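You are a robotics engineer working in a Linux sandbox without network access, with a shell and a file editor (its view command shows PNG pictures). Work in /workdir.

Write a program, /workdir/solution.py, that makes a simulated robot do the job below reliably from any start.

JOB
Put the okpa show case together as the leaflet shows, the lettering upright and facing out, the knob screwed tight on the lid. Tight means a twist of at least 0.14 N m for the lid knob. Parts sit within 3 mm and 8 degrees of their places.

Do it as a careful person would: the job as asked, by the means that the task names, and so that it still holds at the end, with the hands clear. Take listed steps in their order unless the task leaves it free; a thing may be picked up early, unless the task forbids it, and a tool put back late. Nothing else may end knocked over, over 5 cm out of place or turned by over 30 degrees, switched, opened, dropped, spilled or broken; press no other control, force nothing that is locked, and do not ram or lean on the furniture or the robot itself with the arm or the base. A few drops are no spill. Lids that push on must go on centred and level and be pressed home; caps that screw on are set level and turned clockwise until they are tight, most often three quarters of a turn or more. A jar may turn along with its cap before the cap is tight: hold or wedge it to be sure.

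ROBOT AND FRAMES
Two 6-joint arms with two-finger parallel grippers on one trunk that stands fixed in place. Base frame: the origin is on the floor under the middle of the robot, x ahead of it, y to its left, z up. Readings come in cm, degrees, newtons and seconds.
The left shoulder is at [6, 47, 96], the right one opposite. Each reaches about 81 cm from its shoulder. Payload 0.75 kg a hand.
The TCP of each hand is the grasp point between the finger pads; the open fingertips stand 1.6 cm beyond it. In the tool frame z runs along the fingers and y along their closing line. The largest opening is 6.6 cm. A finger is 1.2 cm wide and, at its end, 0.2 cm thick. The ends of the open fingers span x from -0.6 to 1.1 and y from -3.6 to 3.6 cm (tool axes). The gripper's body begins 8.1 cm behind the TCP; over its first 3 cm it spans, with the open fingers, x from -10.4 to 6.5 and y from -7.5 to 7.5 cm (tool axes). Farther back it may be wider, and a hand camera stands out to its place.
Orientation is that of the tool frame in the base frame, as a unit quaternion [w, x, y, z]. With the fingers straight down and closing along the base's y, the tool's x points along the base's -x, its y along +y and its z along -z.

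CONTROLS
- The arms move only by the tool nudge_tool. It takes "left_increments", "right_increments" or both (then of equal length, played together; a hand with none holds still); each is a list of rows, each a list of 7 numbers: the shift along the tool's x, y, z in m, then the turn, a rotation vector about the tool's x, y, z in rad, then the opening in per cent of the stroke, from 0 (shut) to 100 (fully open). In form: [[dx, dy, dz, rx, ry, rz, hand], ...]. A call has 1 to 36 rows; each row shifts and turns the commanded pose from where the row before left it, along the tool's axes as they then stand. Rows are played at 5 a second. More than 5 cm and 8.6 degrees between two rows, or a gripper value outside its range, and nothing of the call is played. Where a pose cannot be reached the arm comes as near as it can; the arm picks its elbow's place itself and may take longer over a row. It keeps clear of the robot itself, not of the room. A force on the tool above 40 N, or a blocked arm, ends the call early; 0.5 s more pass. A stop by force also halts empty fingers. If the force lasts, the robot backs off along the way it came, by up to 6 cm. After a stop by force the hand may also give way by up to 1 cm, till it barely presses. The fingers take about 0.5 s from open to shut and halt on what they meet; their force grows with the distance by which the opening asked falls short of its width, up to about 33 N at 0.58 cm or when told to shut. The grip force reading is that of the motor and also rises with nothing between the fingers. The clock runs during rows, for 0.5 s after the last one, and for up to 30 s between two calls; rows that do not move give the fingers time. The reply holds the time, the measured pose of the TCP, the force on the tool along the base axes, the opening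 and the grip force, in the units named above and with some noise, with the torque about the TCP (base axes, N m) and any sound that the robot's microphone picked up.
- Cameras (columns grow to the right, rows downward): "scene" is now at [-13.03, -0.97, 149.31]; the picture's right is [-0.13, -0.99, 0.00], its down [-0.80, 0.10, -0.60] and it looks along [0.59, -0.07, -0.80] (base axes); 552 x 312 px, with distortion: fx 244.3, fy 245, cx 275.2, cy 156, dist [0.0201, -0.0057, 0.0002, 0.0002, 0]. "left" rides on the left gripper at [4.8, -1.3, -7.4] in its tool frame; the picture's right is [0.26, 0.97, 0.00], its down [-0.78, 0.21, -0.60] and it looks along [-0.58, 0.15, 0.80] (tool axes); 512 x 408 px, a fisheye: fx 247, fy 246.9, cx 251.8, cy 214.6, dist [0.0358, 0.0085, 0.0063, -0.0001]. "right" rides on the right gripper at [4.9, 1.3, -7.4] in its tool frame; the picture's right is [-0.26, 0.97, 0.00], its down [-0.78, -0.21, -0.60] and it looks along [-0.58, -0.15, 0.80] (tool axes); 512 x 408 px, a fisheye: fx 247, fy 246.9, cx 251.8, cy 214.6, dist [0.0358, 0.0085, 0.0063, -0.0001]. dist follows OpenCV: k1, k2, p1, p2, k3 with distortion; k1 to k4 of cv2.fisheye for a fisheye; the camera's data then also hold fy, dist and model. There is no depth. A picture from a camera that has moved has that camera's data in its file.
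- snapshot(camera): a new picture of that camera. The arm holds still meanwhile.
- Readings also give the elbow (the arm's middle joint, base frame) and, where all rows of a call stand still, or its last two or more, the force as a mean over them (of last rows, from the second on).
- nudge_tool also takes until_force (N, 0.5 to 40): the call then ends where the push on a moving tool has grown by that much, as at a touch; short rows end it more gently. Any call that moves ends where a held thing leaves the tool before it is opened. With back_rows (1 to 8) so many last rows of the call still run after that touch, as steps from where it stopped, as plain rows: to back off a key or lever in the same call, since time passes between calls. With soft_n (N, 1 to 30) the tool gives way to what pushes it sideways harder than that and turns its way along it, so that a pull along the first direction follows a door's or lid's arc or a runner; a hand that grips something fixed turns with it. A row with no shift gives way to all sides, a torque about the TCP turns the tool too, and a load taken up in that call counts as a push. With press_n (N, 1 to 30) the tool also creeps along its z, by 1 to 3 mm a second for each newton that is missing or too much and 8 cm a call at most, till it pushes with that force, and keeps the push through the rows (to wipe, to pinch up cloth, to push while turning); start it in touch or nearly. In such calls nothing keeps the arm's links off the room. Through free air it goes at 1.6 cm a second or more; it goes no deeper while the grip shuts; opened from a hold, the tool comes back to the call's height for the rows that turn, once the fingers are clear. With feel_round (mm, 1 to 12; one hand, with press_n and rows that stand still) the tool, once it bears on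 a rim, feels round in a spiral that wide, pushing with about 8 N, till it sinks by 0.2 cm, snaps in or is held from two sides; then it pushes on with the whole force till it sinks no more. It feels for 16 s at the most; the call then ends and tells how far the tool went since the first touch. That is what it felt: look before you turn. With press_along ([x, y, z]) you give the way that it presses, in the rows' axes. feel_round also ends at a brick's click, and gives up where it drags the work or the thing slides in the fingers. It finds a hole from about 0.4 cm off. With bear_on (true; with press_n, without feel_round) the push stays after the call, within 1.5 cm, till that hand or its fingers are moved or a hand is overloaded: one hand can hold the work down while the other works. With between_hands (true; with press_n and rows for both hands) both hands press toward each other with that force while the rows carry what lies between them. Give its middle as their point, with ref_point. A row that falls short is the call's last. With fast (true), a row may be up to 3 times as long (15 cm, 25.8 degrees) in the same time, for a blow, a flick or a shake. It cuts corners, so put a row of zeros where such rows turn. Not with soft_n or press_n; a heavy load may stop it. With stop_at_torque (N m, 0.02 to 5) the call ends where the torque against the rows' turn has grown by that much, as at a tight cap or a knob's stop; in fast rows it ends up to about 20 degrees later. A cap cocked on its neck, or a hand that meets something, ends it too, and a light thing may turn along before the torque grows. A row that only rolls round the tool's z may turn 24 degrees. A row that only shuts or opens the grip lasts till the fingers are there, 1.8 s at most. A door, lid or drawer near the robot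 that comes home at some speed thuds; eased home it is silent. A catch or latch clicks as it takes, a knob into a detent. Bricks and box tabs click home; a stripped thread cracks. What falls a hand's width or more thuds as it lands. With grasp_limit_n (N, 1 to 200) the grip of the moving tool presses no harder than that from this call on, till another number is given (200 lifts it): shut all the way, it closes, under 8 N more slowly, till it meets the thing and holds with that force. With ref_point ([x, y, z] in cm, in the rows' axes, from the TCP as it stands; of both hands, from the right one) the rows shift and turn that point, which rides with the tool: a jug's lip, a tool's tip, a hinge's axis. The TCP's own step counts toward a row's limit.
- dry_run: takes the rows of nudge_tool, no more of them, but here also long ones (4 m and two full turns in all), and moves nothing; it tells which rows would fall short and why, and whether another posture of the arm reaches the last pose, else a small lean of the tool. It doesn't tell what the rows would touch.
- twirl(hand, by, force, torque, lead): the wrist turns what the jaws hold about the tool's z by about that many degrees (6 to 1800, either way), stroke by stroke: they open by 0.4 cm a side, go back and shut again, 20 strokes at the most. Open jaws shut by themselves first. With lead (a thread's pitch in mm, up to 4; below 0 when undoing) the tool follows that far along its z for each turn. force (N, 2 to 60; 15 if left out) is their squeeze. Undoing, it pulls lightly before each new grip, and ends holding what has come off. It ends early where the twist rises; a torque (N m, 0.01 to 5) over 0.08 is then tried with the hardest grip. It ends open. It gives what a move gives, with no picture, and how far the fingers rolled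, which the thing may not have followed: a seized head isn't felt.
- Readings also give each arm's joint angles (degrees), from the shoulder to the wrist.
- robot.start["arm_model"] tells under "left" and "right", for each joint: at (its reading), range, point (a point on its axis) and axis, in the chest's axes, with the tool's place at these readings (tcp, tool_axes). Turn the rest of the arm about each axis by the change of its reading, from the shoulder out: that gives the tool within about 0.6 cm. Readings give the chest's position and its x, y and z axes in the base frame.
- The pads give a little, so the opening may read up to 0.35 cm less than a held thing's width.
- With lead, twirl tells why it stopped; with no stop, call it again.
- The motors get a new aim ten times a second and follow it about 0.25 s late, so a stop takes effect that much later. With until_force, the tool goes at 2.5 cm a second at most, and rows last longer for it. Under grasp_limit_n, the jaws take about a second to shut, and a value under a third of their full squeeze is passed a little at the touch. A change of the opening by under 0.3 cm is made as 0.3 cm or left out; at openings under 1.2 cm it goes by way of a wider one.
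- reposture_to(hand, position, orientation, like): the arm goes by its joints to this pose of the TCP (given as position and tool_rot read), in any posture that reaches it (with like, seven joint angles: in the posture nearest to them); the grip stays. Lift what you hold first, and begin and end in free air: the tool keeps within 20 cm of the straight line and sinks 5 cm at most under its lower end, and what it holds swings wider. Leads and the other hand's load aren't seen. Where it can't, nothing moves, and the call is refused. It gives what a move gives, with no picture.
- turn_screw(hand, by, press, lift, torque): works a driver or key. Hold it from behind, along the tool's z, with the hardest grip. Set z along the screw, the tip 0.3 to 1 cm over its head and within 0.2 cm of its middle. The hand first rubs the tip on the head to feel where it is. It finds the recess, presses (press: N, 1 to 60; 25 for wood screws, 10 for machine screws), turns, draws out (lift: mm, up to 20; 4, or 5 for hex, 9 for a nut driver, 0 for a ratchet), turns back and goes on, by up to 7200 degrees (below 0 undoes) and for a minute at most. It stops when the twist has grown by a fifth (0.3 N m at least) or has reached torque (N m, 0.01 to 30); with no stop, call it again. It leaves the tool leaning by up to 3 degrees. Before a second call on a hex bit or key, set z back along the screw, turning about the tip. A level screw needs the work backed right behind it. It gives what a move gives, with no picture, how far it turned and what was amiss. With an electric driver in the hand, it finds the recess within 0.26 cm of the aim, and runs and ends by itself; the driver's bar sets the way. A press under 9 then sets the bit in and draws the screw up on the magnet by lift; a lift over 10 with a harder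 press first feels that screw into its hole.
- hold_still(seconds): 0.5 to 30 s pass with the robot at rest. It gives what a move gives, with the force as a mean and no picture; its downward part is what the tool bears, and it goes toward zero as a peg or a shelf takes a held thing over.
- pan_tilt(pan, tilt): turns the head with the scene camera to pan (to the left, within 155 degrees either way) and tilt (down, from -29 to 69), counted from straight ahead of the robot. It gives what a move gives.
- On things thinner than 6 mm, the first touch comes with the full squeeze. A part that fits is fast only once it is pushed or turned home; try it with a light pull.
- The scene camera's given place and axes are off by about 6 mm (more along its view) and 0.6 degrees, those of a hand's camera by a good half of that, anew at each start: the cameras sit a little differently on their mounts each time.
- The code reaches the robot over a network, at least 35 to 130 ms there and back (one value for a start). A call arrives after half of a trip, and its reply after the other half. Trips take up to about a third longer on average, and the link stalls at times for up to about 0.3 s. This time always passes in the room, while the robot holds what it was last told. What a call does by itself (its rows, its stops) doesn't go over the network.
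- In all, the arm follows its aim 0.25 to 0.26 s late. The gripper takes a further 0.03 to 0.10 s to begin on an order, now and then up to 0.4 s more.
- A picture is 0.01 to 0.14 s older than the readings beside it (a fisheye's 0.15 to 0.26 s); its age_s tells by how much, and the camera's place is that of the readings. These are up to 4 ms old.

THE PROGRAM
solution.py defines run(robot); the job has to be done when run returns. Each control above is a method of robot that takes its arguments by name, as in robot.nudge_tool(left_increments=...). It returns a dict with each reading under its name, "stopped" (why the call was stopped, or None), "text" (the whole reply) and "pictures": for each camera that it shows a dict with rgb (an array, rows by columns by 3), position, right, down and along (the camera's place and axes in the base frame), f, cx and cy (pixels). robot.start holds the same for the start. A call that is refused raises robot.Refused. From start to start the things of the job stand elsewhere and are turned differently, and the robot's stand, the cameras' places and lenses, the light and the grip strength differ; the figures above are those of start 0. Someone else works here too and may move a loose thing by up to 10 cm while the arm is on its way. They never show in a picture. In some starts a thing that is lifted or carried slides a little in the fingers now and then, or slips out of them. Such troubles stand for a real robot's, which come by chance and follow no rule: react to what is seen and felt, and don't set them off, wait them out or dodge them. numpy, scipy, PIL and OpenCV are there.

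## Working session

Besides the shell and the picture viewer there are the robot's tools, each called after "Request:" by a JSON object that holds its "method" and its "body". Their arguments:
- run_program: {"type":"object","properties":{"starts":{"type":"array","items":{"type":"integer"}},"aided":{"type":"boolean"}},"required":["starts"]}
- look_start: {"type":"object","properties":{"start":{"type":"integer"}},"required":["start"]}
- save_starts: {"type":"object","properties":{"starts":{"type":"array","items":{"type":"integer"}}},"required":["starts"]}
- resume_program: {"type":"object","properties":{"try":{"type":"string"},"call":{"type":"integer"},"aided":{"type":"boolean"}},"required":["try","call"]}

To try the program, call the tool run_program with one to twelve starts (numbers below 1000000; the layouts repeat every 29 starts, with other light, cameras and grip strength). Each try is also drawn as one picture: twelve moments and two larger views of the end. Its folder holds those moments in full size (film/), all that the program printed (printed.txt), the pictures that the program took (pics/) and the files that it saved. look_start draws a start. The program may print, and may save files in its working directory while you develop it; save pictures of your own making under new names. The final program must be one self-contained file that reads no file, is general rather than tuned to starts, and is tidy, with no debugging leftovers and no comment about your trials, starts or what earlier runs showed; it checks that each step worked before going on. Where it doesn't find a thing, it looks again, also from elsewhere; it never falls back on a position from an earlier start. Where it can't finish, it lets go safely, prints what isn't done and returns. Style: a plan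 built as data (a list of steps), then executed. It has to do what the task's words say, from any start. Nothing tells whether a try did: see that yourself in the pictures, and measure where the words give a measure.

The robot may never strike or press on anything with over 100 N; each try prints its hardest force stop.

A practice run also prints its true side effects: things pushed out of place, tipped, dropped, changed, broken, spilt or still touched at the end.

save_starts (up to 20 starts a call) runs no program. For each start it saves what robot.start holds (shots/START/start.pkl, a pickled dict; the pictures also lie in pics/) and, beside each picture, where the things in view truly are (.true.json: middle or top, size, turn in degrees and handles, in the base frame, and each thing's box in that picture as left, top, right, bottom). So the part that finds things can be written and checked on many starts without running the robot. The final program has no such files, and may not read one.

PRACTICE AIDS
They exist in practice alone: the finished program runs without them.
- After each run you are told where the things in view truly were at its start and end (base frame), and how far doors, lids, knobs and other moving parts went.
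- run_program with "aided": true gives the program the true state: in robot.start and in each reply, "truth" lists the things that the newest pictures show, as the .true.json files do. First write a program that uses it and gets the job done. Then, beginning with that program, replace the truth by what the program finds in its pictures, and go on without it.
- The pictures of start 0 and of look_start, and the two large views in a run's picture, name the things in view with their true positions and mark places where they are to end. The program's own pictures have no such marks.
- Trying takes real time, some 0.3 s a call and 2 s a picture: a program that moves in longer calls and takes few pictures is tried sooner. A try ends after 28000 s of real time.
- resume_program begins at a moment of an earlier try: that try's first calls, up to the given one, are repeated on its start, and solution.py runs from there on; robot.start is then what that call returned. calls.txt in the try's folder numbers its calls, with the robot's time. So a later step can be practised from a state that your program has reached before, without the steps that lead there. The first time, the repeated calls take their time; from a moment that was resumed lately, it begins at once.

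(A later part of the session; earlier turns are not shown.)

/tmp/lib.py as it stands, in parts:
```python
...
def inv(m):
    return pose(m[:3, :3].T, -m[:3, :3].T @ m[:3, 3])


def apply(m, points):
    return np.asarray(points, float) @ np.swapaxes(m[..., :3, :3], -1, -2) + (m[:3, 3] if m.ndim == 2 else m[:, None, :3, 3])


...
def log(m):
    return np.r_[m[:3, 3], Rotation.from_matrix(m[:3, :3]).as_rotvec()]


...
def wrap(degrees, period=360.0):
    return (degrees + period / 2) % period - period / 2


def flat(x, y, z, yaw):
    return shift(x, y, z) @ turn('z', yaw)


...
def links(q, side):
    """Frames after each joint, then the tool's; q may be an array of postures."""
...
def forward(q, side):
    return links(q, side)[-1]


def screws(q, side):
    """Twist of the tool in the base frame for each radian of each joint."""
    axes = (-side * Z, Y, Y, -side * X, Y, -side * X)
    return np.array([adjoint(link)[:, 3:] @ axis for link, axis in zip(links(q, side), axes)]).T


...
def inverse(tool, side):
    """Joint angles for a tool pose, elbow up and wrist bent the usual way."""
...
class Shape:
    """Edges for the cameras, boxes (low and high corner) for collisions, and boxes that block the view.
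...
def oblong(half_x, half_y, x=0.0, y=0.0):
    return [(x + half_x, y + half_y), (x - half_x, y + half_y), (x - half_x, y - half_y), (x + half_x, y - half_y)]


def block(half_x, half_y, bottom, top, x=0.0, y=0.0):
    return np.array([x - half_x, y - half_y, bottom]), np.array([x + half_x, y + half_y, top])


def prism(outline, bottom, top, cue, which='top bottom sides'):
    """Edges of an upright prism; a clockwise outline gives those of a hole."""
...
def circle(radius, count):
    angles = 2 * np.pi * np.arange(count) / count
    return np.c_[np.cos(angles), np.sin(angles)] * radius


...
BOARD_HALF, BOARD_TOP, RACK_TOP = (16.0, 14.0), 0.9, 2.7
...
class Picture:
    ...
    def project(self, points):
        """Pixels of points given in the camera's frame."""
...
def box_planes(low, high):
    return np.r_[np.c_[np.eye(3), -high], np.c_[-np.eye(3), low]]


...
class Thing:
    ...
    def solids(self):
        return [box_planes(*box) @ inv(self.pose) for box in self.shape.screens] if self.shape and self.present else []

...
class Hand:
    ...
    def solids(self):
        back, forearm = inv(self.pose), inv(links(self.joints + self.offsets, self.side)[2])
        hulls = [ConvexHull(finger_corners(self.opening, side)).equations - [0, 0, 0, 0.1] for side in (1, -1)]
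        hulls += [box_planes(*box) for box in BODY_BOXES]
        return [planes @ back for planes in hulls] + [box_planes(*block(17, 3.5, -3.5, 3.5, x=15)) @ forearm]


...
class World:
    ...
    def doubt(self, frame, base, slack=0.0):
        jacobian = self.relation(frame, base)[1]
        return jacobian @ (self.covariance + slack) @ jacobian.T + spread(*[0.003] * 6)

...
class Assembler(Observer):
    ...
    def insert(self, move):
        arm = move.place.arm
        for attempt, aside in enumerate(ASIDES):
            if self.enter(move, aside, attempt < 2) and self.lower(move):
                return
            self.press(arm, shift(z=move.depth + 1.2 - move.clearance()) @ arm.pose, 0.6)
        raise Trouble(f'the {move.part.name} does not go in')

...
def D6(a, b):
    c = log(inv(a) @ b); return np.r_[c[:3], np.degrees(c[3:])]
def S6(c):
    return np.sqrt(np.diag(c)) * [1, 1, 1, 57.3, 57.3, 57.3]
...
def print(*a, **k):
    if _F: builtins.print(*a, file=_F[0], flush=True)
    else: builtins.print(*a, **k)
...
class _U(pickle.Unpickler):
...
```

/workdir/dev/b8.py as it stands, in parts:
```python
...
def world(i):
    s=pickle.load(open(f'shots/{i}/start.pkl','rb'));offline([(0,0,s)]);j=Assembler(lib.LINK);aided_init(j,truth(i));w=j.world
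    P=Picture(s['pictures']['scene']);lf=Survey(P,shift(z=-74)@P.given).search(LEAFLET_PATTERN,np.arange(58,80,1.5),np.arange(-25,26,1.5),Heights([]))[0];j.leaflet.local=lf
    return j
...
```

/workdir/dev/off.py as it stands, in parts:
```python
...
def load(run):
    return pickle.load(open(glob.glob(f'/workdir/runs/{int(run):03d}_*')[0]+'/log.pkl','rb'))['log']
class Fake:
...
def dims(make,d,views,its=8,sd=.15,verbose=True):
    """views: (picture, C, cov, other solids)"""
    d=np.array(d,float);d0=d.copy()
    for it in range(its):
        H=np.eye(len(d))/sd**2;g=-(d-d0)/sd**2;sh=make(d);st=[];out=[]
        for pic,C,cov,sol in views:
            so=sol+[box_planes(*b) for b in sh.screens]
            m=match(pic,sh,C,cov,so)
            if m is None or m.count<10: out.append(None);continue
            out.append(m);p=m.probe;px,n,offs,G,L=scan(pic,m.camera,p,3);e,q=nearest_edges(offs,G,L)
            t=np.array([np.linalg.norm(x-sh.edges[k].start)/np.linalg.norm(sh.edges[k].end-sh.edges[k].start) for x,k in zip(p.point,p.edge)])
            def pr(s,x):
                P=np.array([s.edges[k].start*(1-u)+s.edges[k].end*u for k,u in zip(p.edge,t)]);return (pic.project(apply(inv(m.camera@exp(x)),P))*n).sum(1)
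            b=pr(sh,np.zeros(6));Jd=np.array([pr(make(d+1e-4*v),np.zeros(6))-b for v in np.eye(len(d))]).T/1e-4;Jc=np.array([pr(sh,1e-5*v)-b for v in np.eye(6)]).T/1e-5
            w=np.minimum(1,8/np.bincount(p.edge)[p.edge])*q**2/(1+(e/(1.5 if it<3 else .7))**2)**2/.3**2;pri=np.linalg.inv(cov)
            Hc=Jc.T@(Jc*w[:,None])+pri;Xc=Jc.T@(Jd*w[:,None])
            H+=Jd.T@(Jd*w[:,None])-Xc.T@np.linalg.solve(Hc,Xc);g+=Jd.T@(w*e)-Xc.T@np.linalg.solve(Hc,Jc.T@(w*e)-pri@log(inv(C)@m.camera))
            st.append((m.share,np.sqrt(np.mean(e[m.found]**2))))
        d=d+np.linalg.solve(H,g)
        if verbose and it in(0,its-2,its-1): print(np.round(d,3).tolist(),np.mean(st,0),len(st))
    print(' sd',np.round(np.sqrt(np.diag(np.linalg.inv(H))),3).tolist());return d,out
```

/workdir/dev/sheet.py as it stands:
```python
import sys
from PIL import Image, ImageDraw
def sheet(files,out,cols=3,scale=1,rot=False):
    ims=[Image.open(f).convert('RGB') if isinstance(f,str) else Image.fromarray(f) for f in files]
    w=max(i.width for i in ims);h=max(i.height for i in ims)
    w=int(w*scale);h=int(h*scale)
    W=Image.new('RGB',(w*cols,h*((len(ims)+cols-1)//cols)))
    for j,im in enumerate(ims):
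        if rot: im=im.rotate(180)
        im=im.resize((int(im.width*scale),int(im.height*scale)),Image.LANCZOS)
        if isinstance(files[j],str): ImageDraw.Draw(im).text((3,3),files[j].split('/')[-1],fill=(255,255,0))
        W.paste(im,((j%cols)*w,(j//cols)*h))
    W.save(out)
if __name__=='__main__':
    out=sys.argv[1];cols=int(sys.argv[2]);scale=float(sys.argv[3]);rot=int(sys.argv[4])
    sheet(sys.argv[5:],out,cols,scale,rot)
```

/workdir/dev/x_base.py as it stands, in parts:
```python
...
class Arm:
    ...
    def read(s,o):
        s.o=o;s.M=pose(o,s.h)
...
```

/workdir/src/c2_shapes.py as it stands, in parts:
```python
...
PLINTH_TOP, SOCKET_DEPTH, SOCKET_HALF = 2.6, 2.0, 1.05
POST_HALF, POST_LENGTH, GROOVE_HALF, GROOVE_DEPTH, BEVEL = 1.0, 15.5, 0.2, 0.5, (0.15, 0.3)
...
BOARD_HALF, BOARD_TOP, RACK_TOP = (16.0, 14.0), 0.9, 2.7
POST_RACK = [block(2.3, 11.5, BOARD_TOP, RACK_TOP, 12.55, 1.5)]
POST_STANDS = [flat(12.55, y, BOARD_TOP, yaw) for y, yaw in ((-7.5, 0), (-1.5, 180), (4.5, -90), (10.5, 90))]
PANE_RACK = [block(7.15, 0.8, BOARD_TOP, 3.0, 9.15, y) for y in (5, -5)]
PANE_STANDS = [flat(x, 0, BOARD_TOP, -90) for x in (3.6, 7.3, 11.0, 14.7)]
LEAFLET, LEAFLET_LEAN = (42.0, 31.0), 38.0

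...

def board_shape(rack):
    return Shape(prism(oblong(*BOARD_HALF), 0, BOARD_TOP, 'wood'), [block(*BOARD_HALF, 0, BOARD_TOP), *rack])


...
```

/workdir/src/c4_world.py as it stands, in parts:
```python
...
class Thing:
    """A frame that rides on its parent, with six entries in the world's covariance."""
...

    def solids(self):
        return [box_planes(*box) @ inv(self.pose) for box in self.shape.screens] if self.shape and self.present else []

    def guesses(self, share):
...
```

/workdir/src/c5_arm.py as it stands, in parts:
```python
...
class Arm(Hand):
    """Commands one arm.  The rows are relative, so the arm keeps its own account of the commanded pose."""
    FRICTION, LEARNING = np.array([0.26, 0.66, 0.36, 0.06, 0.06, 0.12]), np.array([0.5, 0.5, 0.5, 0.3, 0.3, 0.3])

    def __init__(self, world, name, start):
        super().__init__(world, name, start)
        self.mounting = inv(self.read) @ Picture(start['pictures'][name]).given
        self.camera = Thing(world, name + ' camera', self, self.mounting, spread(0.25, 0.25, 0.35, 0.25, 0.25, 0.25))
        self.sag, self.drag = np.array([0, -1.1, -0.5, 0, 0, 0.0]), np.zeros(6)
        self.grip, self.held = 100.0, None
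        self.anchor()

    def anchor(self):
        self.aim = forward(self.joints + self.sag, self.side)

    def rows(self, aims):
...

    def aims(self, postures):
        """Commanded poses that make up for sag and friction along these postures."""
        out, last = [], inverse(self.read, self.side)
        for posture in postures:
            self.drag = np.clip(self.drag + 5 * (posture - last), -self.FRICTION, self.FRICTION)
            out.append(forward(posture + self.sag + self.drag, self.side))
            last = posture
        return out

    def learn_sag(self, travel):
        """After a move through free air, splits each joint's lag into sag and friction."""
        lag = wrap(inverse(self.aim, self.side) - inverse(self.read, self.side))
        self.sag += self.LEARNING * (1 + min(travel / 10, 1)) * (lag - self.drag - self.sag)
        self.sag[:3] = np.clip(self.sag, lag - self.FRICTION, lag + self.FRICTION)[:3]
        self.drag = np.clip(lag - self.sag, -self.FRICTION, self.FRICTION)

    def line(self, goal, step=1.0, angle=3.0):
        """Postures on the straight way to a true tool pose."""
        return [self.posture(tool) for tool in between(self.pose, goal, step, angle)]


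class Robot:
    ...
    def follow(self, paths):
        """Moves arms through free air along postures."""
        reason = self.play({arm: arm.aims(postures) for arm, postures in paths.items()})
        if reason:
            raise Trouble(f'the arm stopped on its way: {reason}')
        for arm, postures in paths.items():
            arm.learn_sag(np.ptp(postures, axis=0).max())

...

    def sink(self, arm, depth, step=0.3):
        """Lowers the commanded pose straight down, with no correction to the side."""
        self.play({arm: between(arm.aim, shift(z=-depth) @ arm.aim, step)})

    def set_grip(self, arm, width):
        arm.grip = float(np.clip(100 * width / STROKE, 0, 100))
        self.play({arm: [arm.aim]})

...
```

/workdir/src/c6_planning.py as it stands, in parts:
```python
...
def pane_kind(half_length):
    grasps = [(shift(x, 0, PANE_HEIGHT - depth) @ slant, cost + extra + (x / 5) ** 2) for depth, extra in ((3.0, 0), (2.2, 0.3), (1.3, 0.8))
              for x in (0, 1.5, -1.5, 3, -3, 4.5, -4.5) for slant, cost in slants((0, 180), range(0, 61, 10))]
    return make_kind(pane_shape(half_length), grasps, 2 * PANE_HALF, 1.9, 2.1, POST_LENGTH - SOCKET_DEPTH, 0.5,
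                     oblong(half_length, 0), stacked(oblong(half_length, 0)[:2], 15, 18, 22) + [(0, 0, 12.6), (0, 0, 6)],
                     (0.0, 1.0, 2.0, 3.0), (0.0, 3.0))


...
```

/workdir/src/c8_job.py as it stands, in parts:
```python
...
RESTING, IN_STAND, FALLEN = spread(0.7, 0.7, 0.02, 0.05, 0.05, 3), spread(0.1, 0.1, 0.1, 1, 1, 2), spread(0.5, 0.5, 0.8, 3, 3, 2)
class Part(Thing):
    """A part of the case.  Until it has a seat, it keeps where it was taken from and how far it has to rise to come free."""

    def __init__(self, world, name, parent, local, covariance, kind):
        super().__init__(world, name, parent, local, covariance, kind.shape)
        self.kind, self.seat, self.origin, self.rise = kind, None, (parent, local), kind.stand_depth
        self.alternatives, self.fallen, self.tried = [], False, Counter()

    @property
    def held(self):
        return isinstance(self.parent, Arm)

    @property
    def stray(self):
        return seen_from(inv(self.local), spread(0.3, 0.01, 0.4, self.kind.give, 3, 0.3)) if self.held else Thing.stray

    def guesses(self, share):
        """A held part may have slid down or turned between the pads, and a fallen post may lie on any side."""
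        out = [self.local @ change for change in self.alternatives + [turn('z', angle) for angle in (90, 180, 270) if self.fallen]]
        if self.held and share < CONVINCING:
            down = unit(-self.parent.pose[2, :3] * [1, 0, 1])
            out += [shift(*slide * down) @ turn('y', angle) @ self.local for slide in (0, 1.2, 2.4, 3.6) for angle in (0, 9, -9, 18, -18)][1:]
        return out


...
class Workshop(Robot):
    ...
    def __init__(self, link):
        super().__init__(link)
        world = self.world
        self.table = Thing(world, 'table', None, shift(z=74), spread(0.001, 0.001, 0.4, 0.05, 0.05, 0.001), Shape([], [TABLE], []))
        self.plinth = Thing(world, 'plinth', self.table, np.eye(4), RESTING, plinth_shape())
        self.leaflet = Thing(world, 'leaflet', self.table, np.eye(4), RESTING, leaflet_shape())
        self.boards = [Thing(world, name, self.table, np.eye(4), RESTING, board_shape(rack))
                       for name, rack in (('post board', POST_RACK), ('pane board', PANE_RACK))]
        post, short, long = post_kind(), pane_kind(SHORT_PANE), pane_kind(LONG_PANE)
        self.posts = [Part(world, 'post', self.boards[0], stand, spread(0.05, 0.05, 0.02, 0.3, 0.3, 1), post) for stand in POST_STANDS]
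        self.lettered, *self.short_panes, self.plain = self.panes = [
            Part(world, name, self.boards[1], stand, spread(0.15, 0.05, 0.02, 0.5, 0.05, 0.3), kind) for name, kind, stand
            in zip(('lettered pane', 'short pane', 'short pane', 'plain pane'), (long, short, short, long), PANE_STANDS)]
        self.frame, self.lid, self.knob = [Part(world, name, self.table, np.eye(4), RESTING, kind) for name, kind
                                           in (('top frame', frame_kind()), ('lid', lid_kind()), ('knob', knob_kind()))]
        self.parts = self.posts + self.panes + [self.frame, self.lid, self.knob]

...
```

```bash
cd /workdir; cp -r src src_v2; python3 - <<'EOF'
import re
p='src/c5_arm.py';s=open(p).read()
s=s.replace('''    FRICTION, LEARNING = np.array([0.26, 0.66, 0.36, 0.06, 0.06, 0.12]), np.array([0.5, 0.5, 0.5, 0.3, 0.3, 0.3])
''','''    WEIGHTS = ((1, (3, 0, 18), 7.8), (2, (15, 0, 0), 5.9), (6, (0, 0, -14), 9.8))
    SOFTNESS = np.array([0, 0.165, 0.15, 1.0, 0.7, 0])
    FRICTION, LOAD_FRICTION = np.array([0.25, 0.22, 0.47, 0.12, 0.14, 0.3]), np.array([0, 0.07, 0, 0, 0, 0])
''')
s=s.replace('''        self.sag, self.drag = np.array([0, -1.1, -0.5, 0, 0, 0.0]), np.zeros(6)
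        self.grip, self.held = 100.0, None
        self.anchor()

    def anchor(self):
        self.aim = forward(self.joints + self.sag, self.side)
''','''        self.bias, self.grip, self.held = np.zeros(6), 100.0, None
        self.anchor()

    def gravity(self, posture):
        """Torque of the arm's weight on each joint, in N m."""
        frames, twists = links(posture, self.side), screws(posture, self.side)
        return sum(weight / 100 * (twists[2] + np.cross(twists[3:].T, apply(frames[link], point))[:, 2]) * (np.arange(6) <= link)
                   for link, point, weight in self.WEIGHTS)

    def anchor(self):
        self.aim = forward(self.joints + self.bias + self.SOFTNESS * self.gravity(self.joints), self.side)
''')
a=s.index('    def aims(self');b=s.index('    def line(self')
s=s[:a]+'''    def aims(self, postures):
        """Commanded poses that make up for sag and friction along these postures."""
        out, last, drag = [], inverse(self.read, self.side), np.zeros(6)
        for posture in postures:
            torque = self.gravity(posture)
            friction = self.FRICTION + self.LOAD_FRICTION * np.abs(torque)
            drag, last = np.clip(drag + 8 * (posture - last), -friction, friction), posture
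            out.append(forward(posture + self.bias + self.SOFTNESS * torque + drag, self.side))
        return out

    def learn(self, postures):
        """After a move through free air, takes a share of what each joint fell short by for a lasting bias."""
        self.bias += np.interp(np.ptp(postures, axis=0).max(), (0, 10), (0.3, 0.5)) * wrap(postures[-1] - inverse(self.read, self.side))

'''+s[b:]
s=s.replace("arm.learn_sag(np.ptp(postures, axis=0).max())","arm.learn(postures)")
a=s.index('    def sink(self');b=s.index('    def set_grip')
s=s[:a]+s[b:]
open(p,'w').write(s)
EOF
sed -n 1,70p src/c5_arm.py; grep -n "TROUBLE\|not where" runs/014_start26/dev.txt | head -20; cat dev/lv.py dev/tb.sh
```

```text
# ------------------------------------------------------------------------------------------ motion

STROKE = 6.61


class Arm(Hand):
    """Commands one arm.  The rows are relative, so the arm keeps its own account of the commanded pose."""
    WEIGHTS = ((1, (3, 0, 18), 7.8), (2, (15, 0, 0), 5.9), (6, (0, 0, -14), 9.8))
    SOFTNESS = np.array([0, 0.165, 0.15, 1.0, 0.7, 0])
    FRICTION, LOAD_FRICTION = np.array([0.25, 0.22, 0.47, 0.12, 0.14, 0.3]), np.array([0, 0.07, 0, 0, 0, 0])

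    def __init__(self, world, name, start):
        super().__init__(world, name, start)
        self.mounting = inv(self.read) @ Picture(start['pictures'][name]).given
        self.camera = Thing(world, name + ' camera', self, self.mounting, spread(0.25, 0.25, 0.35, 0.25, 0.25, 0.25))
        self.bias, self.grip, self.held = np.zeros(6), 100.0, None
        self.anchor()

    def gravity(self, posture):
        """Torque of the arm's weight on each joint, in N m."""
        frames, twists = links(posture, self.side), screws(posture, self.side)
        return sum(weight / 100 * (twists[2] + np.cross(twists[3:].T, apply(frames[link], point))[:, 2]) * (np.arange(6) <= link)
                   for link, point, weight in self.WEIGHTS)

    def anchor(self):
        self.aim = forward(self.joints + self.bias + self.SOFTNESS * self.gravity(self.joints), self.side)

    def rows(self, aims):
        changes = [log(inv(before) @ aim) for before, aim in zip([self.aim] + aims, aims)]
        return [[*map(float, change[:3] / 100), *map(float, change[3:]), float(self.grip)] for change in changes]

    def aims(self, postures):
        """Commanded poses that make up for sag and friction along these postures."""
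        out, last, drag = [], inverse(self.read, self.side), np.zeros(6)
        for posture in postures:
            torque = self.gravity(posture)
            friction = self.FRICTION + self.LOAD_FRICTION * np.abs(torque)
            drag, last = np.clip(drag + 8 * (posture - last), -friction, friction), posture
            out.append(forward(posture + self.bias + self.SOFTNESS * torque + drag, self.side))
        return out

    def learn(self, postures):
        """After a move through free air, takes a share of what each joint fell short by for a lasting bias."""
        self.bias += np.interp(np.ptp(postures, axis=0).max(), (0, 10), (0.3, 0.5)) * wrap(postures[-1] - inverse(self.read, self.side))

    def line(self, goal, step=1.0, angle=3.0):
        """Postures on the straight way to a true tool pose."""
        return [self.posture(tool) for tool in between(self.pose, goal, step, angle)]


class Robot:
    """The two arms and three cameras, and the world as they know it."""

    def __init__(self, link):
        self.link, self.world = link, World()
        self.arms = [Arm(self.world, name, link.start) for name in ('left', 'right')]
        self.left, self.right = self.arms
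        self.scene_camera = Thing(self.world, 'scene camera', None, np.eye(4), np.zeros((6, 6)))

    def take(self, reply):
        for arm in self.arms:
            arm.take(reply)
        return reply

    def play(self, aims):
        """Plays commanded poses, given by arm; returns why the motion ended early, if it did."""
        count = max(map(len, aims.values())) + 1
        aims = {arm: list(poses) + [poses[-1]] * (count - len(poses)) for arm, poses in aims.items()}
        for first in range(0, count, 36):
            batch = {arm: poses[first:first + 36] for arm, poses in aims.items()}
149:slide in short pane 2: the pane board is not where it was
150:TROUBLE 294 ['fit', 'carry_out', 'fetch', 'grab', 'approach', 'miss']
154:slide in short pane 2: the pane board is not where it was
155:TROUBLE 300 ['fit', 'carry_out', 'fetch', 'grab', 'approach', 'miss']
159:slide in short pane 2: the pane board is not where it was
160:TROUBLE 306 ['fit', 'carry_out', 'fetch', 'grab', 'approach', 'miss']
164:slide in short pane 2: the pane board is not where it was
165:TROUBLE 313 ['fit', 'carry_out', 'fetch', 'grab', 'approach', 'miss']
169:slide in short pane 2: the pane board is not where it was
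170:TROUBLE 319 ['fit', 'carry_out', 'fetch', 'grab', 'approach', 'miss']
174:slide in short pane 2: the pane board is not where it was
175:TROUBLE 325 ['fit', 'carry_out', 'fetch', 'grab', 'approach', 'miss']
179:slide in short pane 2: the pane board is not where it was
180:TROUBLE 332 ['fit', 'carry_out', 'fetch', 'grab', 'approach', 'miss']
189:TROUBLE 347 ['fit', 'carry_out', 'bring', 'travel', 'drive', 'route']
192:TROUBLE 348 ['fit', 'carry_out', 'bring', 'travel', 'drive', 'route']
"""lv.py RUN cols scale [-o] call[:x0,y0,x1,y1] ...  (hand pictures turned by 180)"""
import sys,pickle,cv2,numpy as np; sys.path.insert(0,'/workdir/dev')
from sheet import sheet
import glob
run=sys.argv[1]
if not run.startswith('runs'): run=glob.glob(f'/workdir/runs/{int(run):03d}_*')[0]
D=pickle.load(open(run+'/log.pkl','rb'));log=D['log']
args=sys.argv[4:];ov='-o' in args;args=[a for a in args if a!='-o']
if not args: print([(i,k['camera'][0]) for i,(n,k,o) in enumerate(log) if n=='snapshot']);sys.exit()
ims=[];sc=float(sys.argv[3])
for a in args:
    i,_,box=a.partition(':');i=int(i);n,k,o=log[i];cam=k['camera'];im=o['pictures'][cam]['rgb'].copy();H,W=im.shape[:2]
    if cam!='scene': im=im[::-1,::-1].copy()
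    x0,y0,x1,y1=map(int,box.split(',')) if box else (0,0,W,H)
    s=sc if not box else sc*512/(x1-x0)
    im=cv2.resize(im[y0:y1,x0:x1],None,fx=s,fy=s,interpolation=cv2.INTER_CUBIC if s>1 else cv2.INTER_AREA)
    if ov:
        for m,c,t,uv,f,good in D['seen']:
            if m==i and uv is not None:
                if cam!='scene': uv=np.array([W-1,H-1])-uv
                for u,g in zip((uv-[x0,y0]+.5)*s-.5,f): cv2.circle(im,(int(u[0]+.5),int(u[1]+.5)),1,((0,255,0) if good else (255,255,0)) if g else (255,0,0),-1)
    cv2.putText(im,f'{i}{cam[0]}',(3,14),0,.5,(255,255,0));ims.append(im)
sheet(ims,'/workdir/pics/a.png',int(sys.argv[2]),1)
#!/bin/bash
# tb.sh RUN START CALL [before] [after]: lines of dev.txt round a trouble
f=$(ls -d runs/$(printf %03d $1)_start$2)/dev.txt
grep -B${4:-14} -A${5:-0} "^TROUBLE $3 " $f | cut -c1-165
```

```bash
cd /workdir; export OMP_NUM_THREADS=1; dev/tb.sh 14 26 294 6 0; dev/tb.sh 14 19 390 5 0;dev/tb.sh 14 8 279 5 0; python3 dev/lv.py runs/014_start26 2 1.7 -o 294 313
```

```text
  left True [ 0.   -0.   -0.04  0.05  1.09 -0.58] [0.12 0.12 0.1  1.15 0.55 1.39]
DONE 288 slide in short pane 1 cpu 160
  truth [{'name': 'short pane', 'centre': [38.3, 18.0, 82.9], 'yaw': -1.0, 'tilt': 0, 'foot_top_z': [76.6, 89.2]}] [38.09 18.58 76.54  0.01 -0.02 -0.73]
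short pane    cost 1.7 seat [-11.5   0. ] | r tilt 10 at [ 0.   0.  10.4] c1.3 c0.0 d0
   see 294 r pane board 0.44 16 False
slide in short pane 2: the pane board is not where it was
TROUBLE 294 ['fit', 'carry_out', 'fetch', 'grab', 'approach', 'miss']
  truth [{'name': 'corner post', 'centre': [31.2, 15.9, 82.3], 'yaw': -93.0, 'tilt': 0, 'foot_top_z': [74.6, 90.1]}] [ 31.34  16.03  74.55   0.03  -0.03 -92.01]
   wide 388 s plinth same 0.88 [-0.02 -0.02  0.   -0.   -0.   -0.16]
short pane    cost 6.3 seat [11.5  0. ] | r tilt 20 at [ 4.5  0.  11.3] c0.4 => l tilt 40^ at [-1.5  0.   9.6] c0.9 drop 1 via [ 30.  -9. -80.]
   see 390 r pane board 0.12 5 False
slide in short pane 1: the pane board is not where it was
TROUBLE 390 ['fit', 'carry_out', 'fetch', 'grab', 'approach', 'miss']
DONE 273 slide in short pane 1 cpu 101
  truth [{'name': 'short pane', 'centre': [52.8, -8.2, 82.9], 'yaw': -89.0, 'tilt': 0, 'foot_top_z': [76.6, 89.2]}] [ 52.49  -8.26  76.52   0.01  -0.02 -88.83]
short pane    cost 0.5 seat [-11.5   0. ] | r tilt 0 at [0.  0.  9.6] c0.5 c0.0 d0
   see 279 r pane board 0.27 9 False
slide in short pane 2: the pane board is not where it was
TROUBLE 279 ['fit', 'carry_out', 'fetch', 'grab', 'approach', 'miss']
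```

View /workdir/pics/a.png

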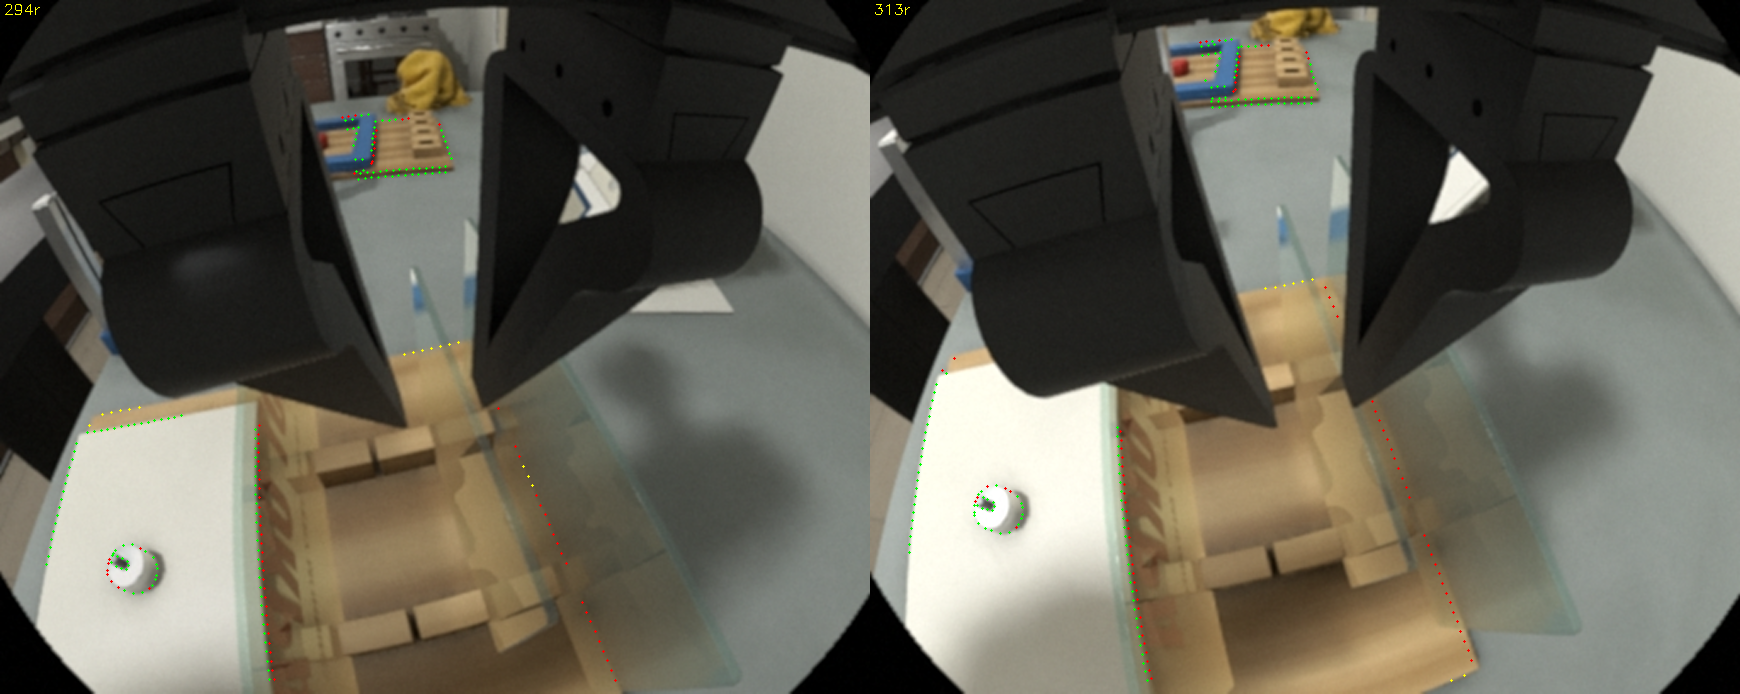

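```bash
cd /workdir; export OMP_NUM_THREADS=1; sed -i 's/if m is None or m.count<10/if m is None or m.found.sum()<10/' dev/off.py; cat >> dev/off.py <<'EOF'

_logs={}
def state(run,n):
    """job, and the log of that run"""
    import io
    j=lib._U(open(f'/workdir/runs/{run}/state{n}.pkl','rb')).load()
    if run not in _logs: _logs[run]=pickle.load(open(f'/workdir/runs/{run}/log.pkl','rb'))['log']
    lib.LINK=j.link=Fake(_logs[run][0][2]);return j,_logs[run]
def picture_at(log,n):
    while log[n][0]!='snapshot': n-=1
    c=log[n][1]['camera'];return Picture(log[n][2]['pictures'][c]),c
EOF
cat > dev/k1.py <<'EOF'
import sys;sys.path.insert(0,'/workdir/dev')
from off import *
V=[];ims=[]
CASES=[('014_start26',(294,300,306,313,319,325,332)),('014_start19',(390,396,402,461)),('014_start8',(279,))]
def make(d):
    y,hw,top,x0,p,s,e0,e1=d;xs=[x0+p*k for k in range(4)]
    spans=list(zip([x0-e0]+[x+s for x in xs],[x-s for x in xs]+[xs[-1]+e1]))
    edges=prism(oblong(*BOARD_HALF),0,BOARD_TOP,'wood');boxes=[block(*BOARD_HALF,0,BOARD_TOP)]
    for a,b in spans:
        for sy in(1,-1):
            edges+=prism(oblong((b-a)/2,hw,(a+b)/2,sy*y),BOARD_TOP,top,'any','top sides');boxes.append(block((b-a)/2,hw,BOARD_TOP,top,(a+b)/2,sy*y))
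    return Shape(edges,boxes)
for run,ns in CASES:
    for n in ns:
        j,lg=state(run,n);pic,c=picture_at(lg,n);cam=getattr(j,c).camera;b=j.boards[1];at=b.pose
        sol=[pl@at for m in j.world.members if m is not b for pl in m.solids()]+[box_planes(*p.shape.boxes[0])@inv(p.pose)@at for p in j.panes if p.parent is b]
        V.append((pic,inv(at)@cam.pose,j.world.doubt(cam,b),sol));print(run,n,S6(V[-1][2]))
d,out=dims(make,[5,.8,3,3.6,3.7,.2,1.6,1.6],V,its=6)
for (pic,C,cov,sol),m in zip(V,out):
    if m is None: print('none');continue
    img=cv2.resize(pic.rgb.astype(np.uint8),None,fx=2,fy=2,interpolation=cv2.INTER_CUBIC)
    for u,g in zip((pic.project(apply(inv(m.camera),m.probe.point))+.5)*2-.5,m.found): cv2.circle(img,(int(u[0]+.5),int(u[1]+.5)),1,(0,255,0) if g else (255,0,0),-1)
    ims.append(img[::-1,::-1][300:,200:900]);print('%.2f %d'%(m.share,m.found.sum()),D6(C,m.camera))
sheet([ims[i] for i in (0,3,7,-1)],'pics/a.png',2,1)
EOF
python3 dev/k1.py
```

```text
014_start26 294 [0.75 0.62 0.64 0.1  2.17 2.08]
014_start26 300 [0.78 0.62 0.64 0.1  2.2  2.1 ]
014_start26 306 [0.71 0.88 0.46 0.25 1.4  2.7 ]
014_start26 313 [0.75 0.71 0.53 0.11 1.81 2.44]
014_start26 319 [0.77 0.71 0.54 0.16 1.81 2.45]
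014_start26 325 [0.77 0.71 0.54 0.12 1.82 2.43]
014_start26 332 [0.75 0.73 0.56 0.2  1.82 2.45]
014_start19 390 [0.93 0.62 0.78 0.34 2.45 1.73]
014_start19 396 [0.93 0.49 0.86 0.48 2.72 1.26]
014_start19 402 [0.96 0.43 0.76 0.46 2.73 1.24]
014_start19 461 [0.7  0.93 0.33 0.35 0.95 2.84]
014_start8 279 [0.71 0.74 0.53 0.15 1.75 2.45]
[4.992, 0.776, 3.154, 3.628, 3.699, 0.214, 1.6, 1.6] [0.94 0.38] 12
[4.994, 0.774, 3.162, 3.632, 3.702, 0.219, 1.6, 1.6] [0.96 0.23] 12
[4.993, 0.774, 3.162, 3.632, 3.702, 0.219, 1.6, 1.6] [0.96 0.23] 12
 sd [0.007, 0.002, 0.028, 0.014, 0.006, 0.003, 0.15, 0.15]
0.98 123 [ 0.09 -0.02 -0.12  0.04 -0.21  0.09]
0.95 109 [ 0.27 -0.2  -0.29  0.03  0.07 -0.14]
0.99 118 [-0.39  0.32  0.12 -0.06  0.16 -0.03]
0.96 76 [ 0.33 -0.16 -0.29  0.07 -0.04 -0.19]
0.99 147 [-0.34  0.35  0.14 -0.02  0.2  -0.05]
0.97 69 [ 0.36 -0.19 -0.29  0.06 -0.1  -0.08]
0.98 138 [-0.36  0.36  0.07  0.03  0.33 -0.12]
0.95 88 [ 0.22  0.03  0.25 -0.05  0.01  0.17]
0.92 111 [ 0.16 -0.03 -0.02 -0.01 -0.2   0.1 ]
0.91 103 [ 0.1  -0.02 -0.01 -0.02 -0.08  0.04]
0.93 94 [-0.05  0.01  0.08  0.02 -0.13  0.12]
1.00 110 [-0.    0.06 -0.23 -0.07 -0.3  -0.06]
```

View /workdir/pics/a.png

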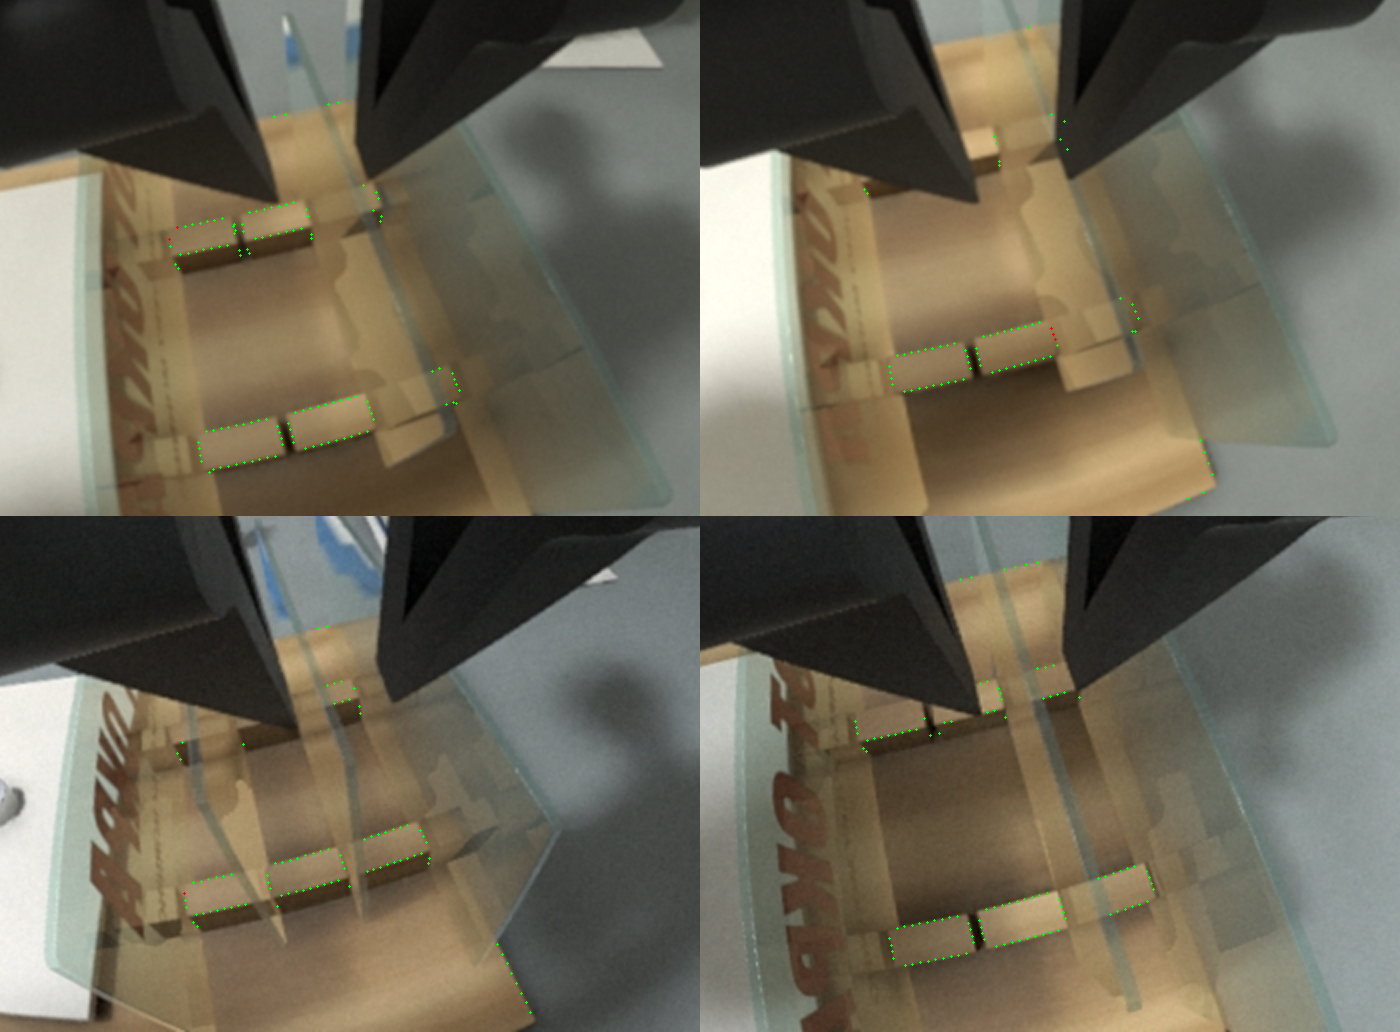

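```bash
cd /workdir; export OMP_NUM_THREADS=1; python3 - <<'EOF'
p='src/c2_shapes.py';s=open(p).read()
s=s.replace('''PANE_RACK = [block(7.15, 0.8, BOARD_TOP, 3.0, 9.15, y) for y in (5, -5)]
PANE_STANDS = [flat(x, 0, BOARD_TOP, -90) for x in (3.6, 7.3, 11.0, 14.7)]
''','''SLOTS, SLOT_HALF, COMB_AT, COMB_HALF, COMB_TOP = (3.62, 7.32, 11.02, 14.72), 0.22, 5.0, 0.78, 3.14
PANE_STANDS = [flat(x, 0, BOARD_TOP, -90) for x in SLOTS]
''')
s=s.replace('''POST_RACK = [block(2.3, 11.5, BOARD_TOP, RACK_TOP, 12.55, 1.5)]
''','''POST_RACK = block(2.3, 11.5, BOARD_TOP, RACK_TOP, 12.55, 1.5)
''')
s=s.replace('''def board_shape(rack):
    return Shape(prism(oblong(*BOARD_HALF), 0, BOARD_TOP, 'wood'), [block(*BOARD_HALF, 0, BOARD_TOP), *rack])
''','''def post_board_shape():
    return Shape(prism(oblong(*BOARD_HALF), 0, BOARD_TOP, 'wood'), [block(*BOARD_HALF, 0, BOARD_TOP), POST_RACK])


def pane_board_shape():
    """The panes stand in the slots of two combs."""
    plate, edges = block(*BOARD_HALF, 0, BOARD_TOP), prism(oblong(*BOARD_HALF), 0, BOARD_TOP, 'wood')
    teeth = [((b - a) / 2 - SLOT_HALF, (a + b) / 2, y) for a, b in zip(SLOTS, SLOTS[1:]) for y in (COMB_AT, -COMB_AT)]
    for half, x, y in teeth:
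        edges += prism(oblong(half, COMB_HALF, x, y), BOARD_TOP, COMB_TOP, 'any', 'top sides')
    return Shape(edges, [plate] + [block(np.ptp(SLOTS) / 2 + 1.6, COMB_HALF, BOARD_TOP, COMB_TOP, np.mean(SLOTS), y) for y in (COMB_AT, -COMB_AT)],
                 [plate] + [block(half, COMB_HALF, BOARD_TOP, COMB_TOP, x, y) for half, x, y in teeth])
''')
open(p,'w').write(s)
p='src/c8_job.py';s=open(p).read()
s=s.replace('''        self.boards = [Thing(world, name, self.table, np.eye(4), RESTING, board_shape(rack))
                       for name, rack in (('post board', POST_RACK), ('pane board', PANE_RACK))]
''','''        self.boards = [Thing(world, name, self.table, np.eye(4), RESTING, shape)
                       for name, shape in (('post board', post_board_shape()), ('pane board', pane_board_shape()))]
''')
s=s.replace('''    def guesses(self, share):
        """A held part''','''    @property
    def screens(self):
        """In their rack the panes mirror each other too much to be seen through."""
        return self.shape.screens or self.shape.boxes * (self.parent is self.origin[0])

    def guesses(self, share):
        """A held part''')
open(p,'w').write(s)
p='src/c4_world.py';s=open(p).read()
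s=s.replace('''    def solids(self):
        return [box_planes(*box) @ inv(self.pose) for box in self.shape.screens] if self.shape and self.present else []
''','''    @property
    def screens(self):
        return self.shape.screens if self.shape else []

    def solids(self):
        return [box_planes(*box) @ inv(self.pose) for box in self.screens] if self.present else []
''')
open(p,'w').write(s)
p='src/c6_planning.py';s=open(p).read()
s=s.replace("1.9, 2.1, POST_LENGTH - SOCKET_DEPTH","1.9, COMB_TOP - BOARD_TOP, POST_LENGTH - SOCKET_DEPTH")
open(p,'w').write(s)
EOF
grep -n " 6[4-9][0-9] \|^lid\|in hand" runs/014_start19/dev.txt | sed -n '/lid  /,$p' | head -30 | cut -c1-170;  python3 dev/lv.py runs/014_start19 2 1.7 -o 652 654
```

```text
340:lid           cost 0.7 seat [0. 0.] | r tilt 30 at [-0.1 -0.2  3.3] c0.0 c0.2 d0
341:   see 642 r top frame 0.90 19 False
343:  in hand moved [ 0.    0.01 -0.    0.12 -0.1  -0.1 ] [0.02 0.02 0.04 0.09 0.1  0.23] 2.48
344:   wide 652 l lid JUMP 0.61 [-0.18  0.53 -4.76  0.43  4.14  2.1 ]
345:  in hand moved [-1.71  0.25 -3.9   3.74 -1.52 -0.09] [0.24 0.04 0.27 0.59 0.54 0.38] 2.48
346:   wide 654 r lid JUMP 0.68 [-0.7  -0.55 -2.08 -2.83  4.79  1.27]
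347:  in hand moved [-1.25  0.13 -1.71  3.99 -3.37 -0.1 ] [0.05 0.04 0.09 0.48 0.29 0.49] 2.48
349:TROUBLE 656 ['fit', 'carry_out', 'insert', 'enter', 'as_planned']
350:lid           cost 0.2 seat [0. 0.] | r tilt 36 at [-0.8 -0.3  9.6] c0.0 c0.2 d0
352:TROUBLE 658 ['fit', 'carry_out', 'bring', 'travel', 'drive', 'route']
353:lid           cost 0.2 seat [0. 0.] | r tilt 36 at [-0.8 -0.3  9.6] c0.0 c0.2 d0
355:TROUBLE 659 ['fit', 'carry_out', 'bring', 'travel', 'drive', 'route']
356:lid           cost 0.2 seat [0. 0.] | r tilt 36 at [-0.8 -0.3  9.6] c0.0 c0.2 d0
357:   see 663 r post board 0.00 0 False
358:   see 663 r lid 0.35 51 False
359:   wide 664 l top frame same 0.79 [-0.08 -0.1  -0.03  0.09  0.01  0.02]
360:   see 664 l lid 0.26 26 False
361:  in hand moved [-0.    0.    0.    0.    0.01 -0.  ] [0.21 0.05 0.31 6.02 3.01 0.78] 2.48
363:TROUBLE 664 ['fit', 'carry_out', 'bring', 'watch', 'travel', 'drive', 'route']
364:lid           cost 0.2 seat [0. 0.] | r tilt 36 at [-0.8 -0.3  9.6] c0.0 c0.2 d0
365:   see 667 r post board 0.00 0 False
366:   see 667 r lid 0.23 33 False
367:   wide 668 l lid JUMP 0.70 [ 0.52  1.17 -5.38  5.46  0.15  2.39]
368:  in hand moved [-2.8   0.25 -3.68  3.49  5.11 -0.08] [0.36 0.09 0.42 1.15 0.69 1.08] 2.48
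369:   see 670 r top frame 0.00 0 False
370:   see 670 r post board 0.00 0 False
371:   see 670 r lid 0.20 25 False
372:   see 671 l lid 0.39 63 False
373:  in hand moved [-0.11  0.   -0.15  0.16  0.53 -0.02] [0.34 0.08 0.4  2.29 1.17 1.1 ] 2.48
375:TROUBLE 672 ['fit', 'carry_out', 'insert', 'enter', 'as_planned']
```

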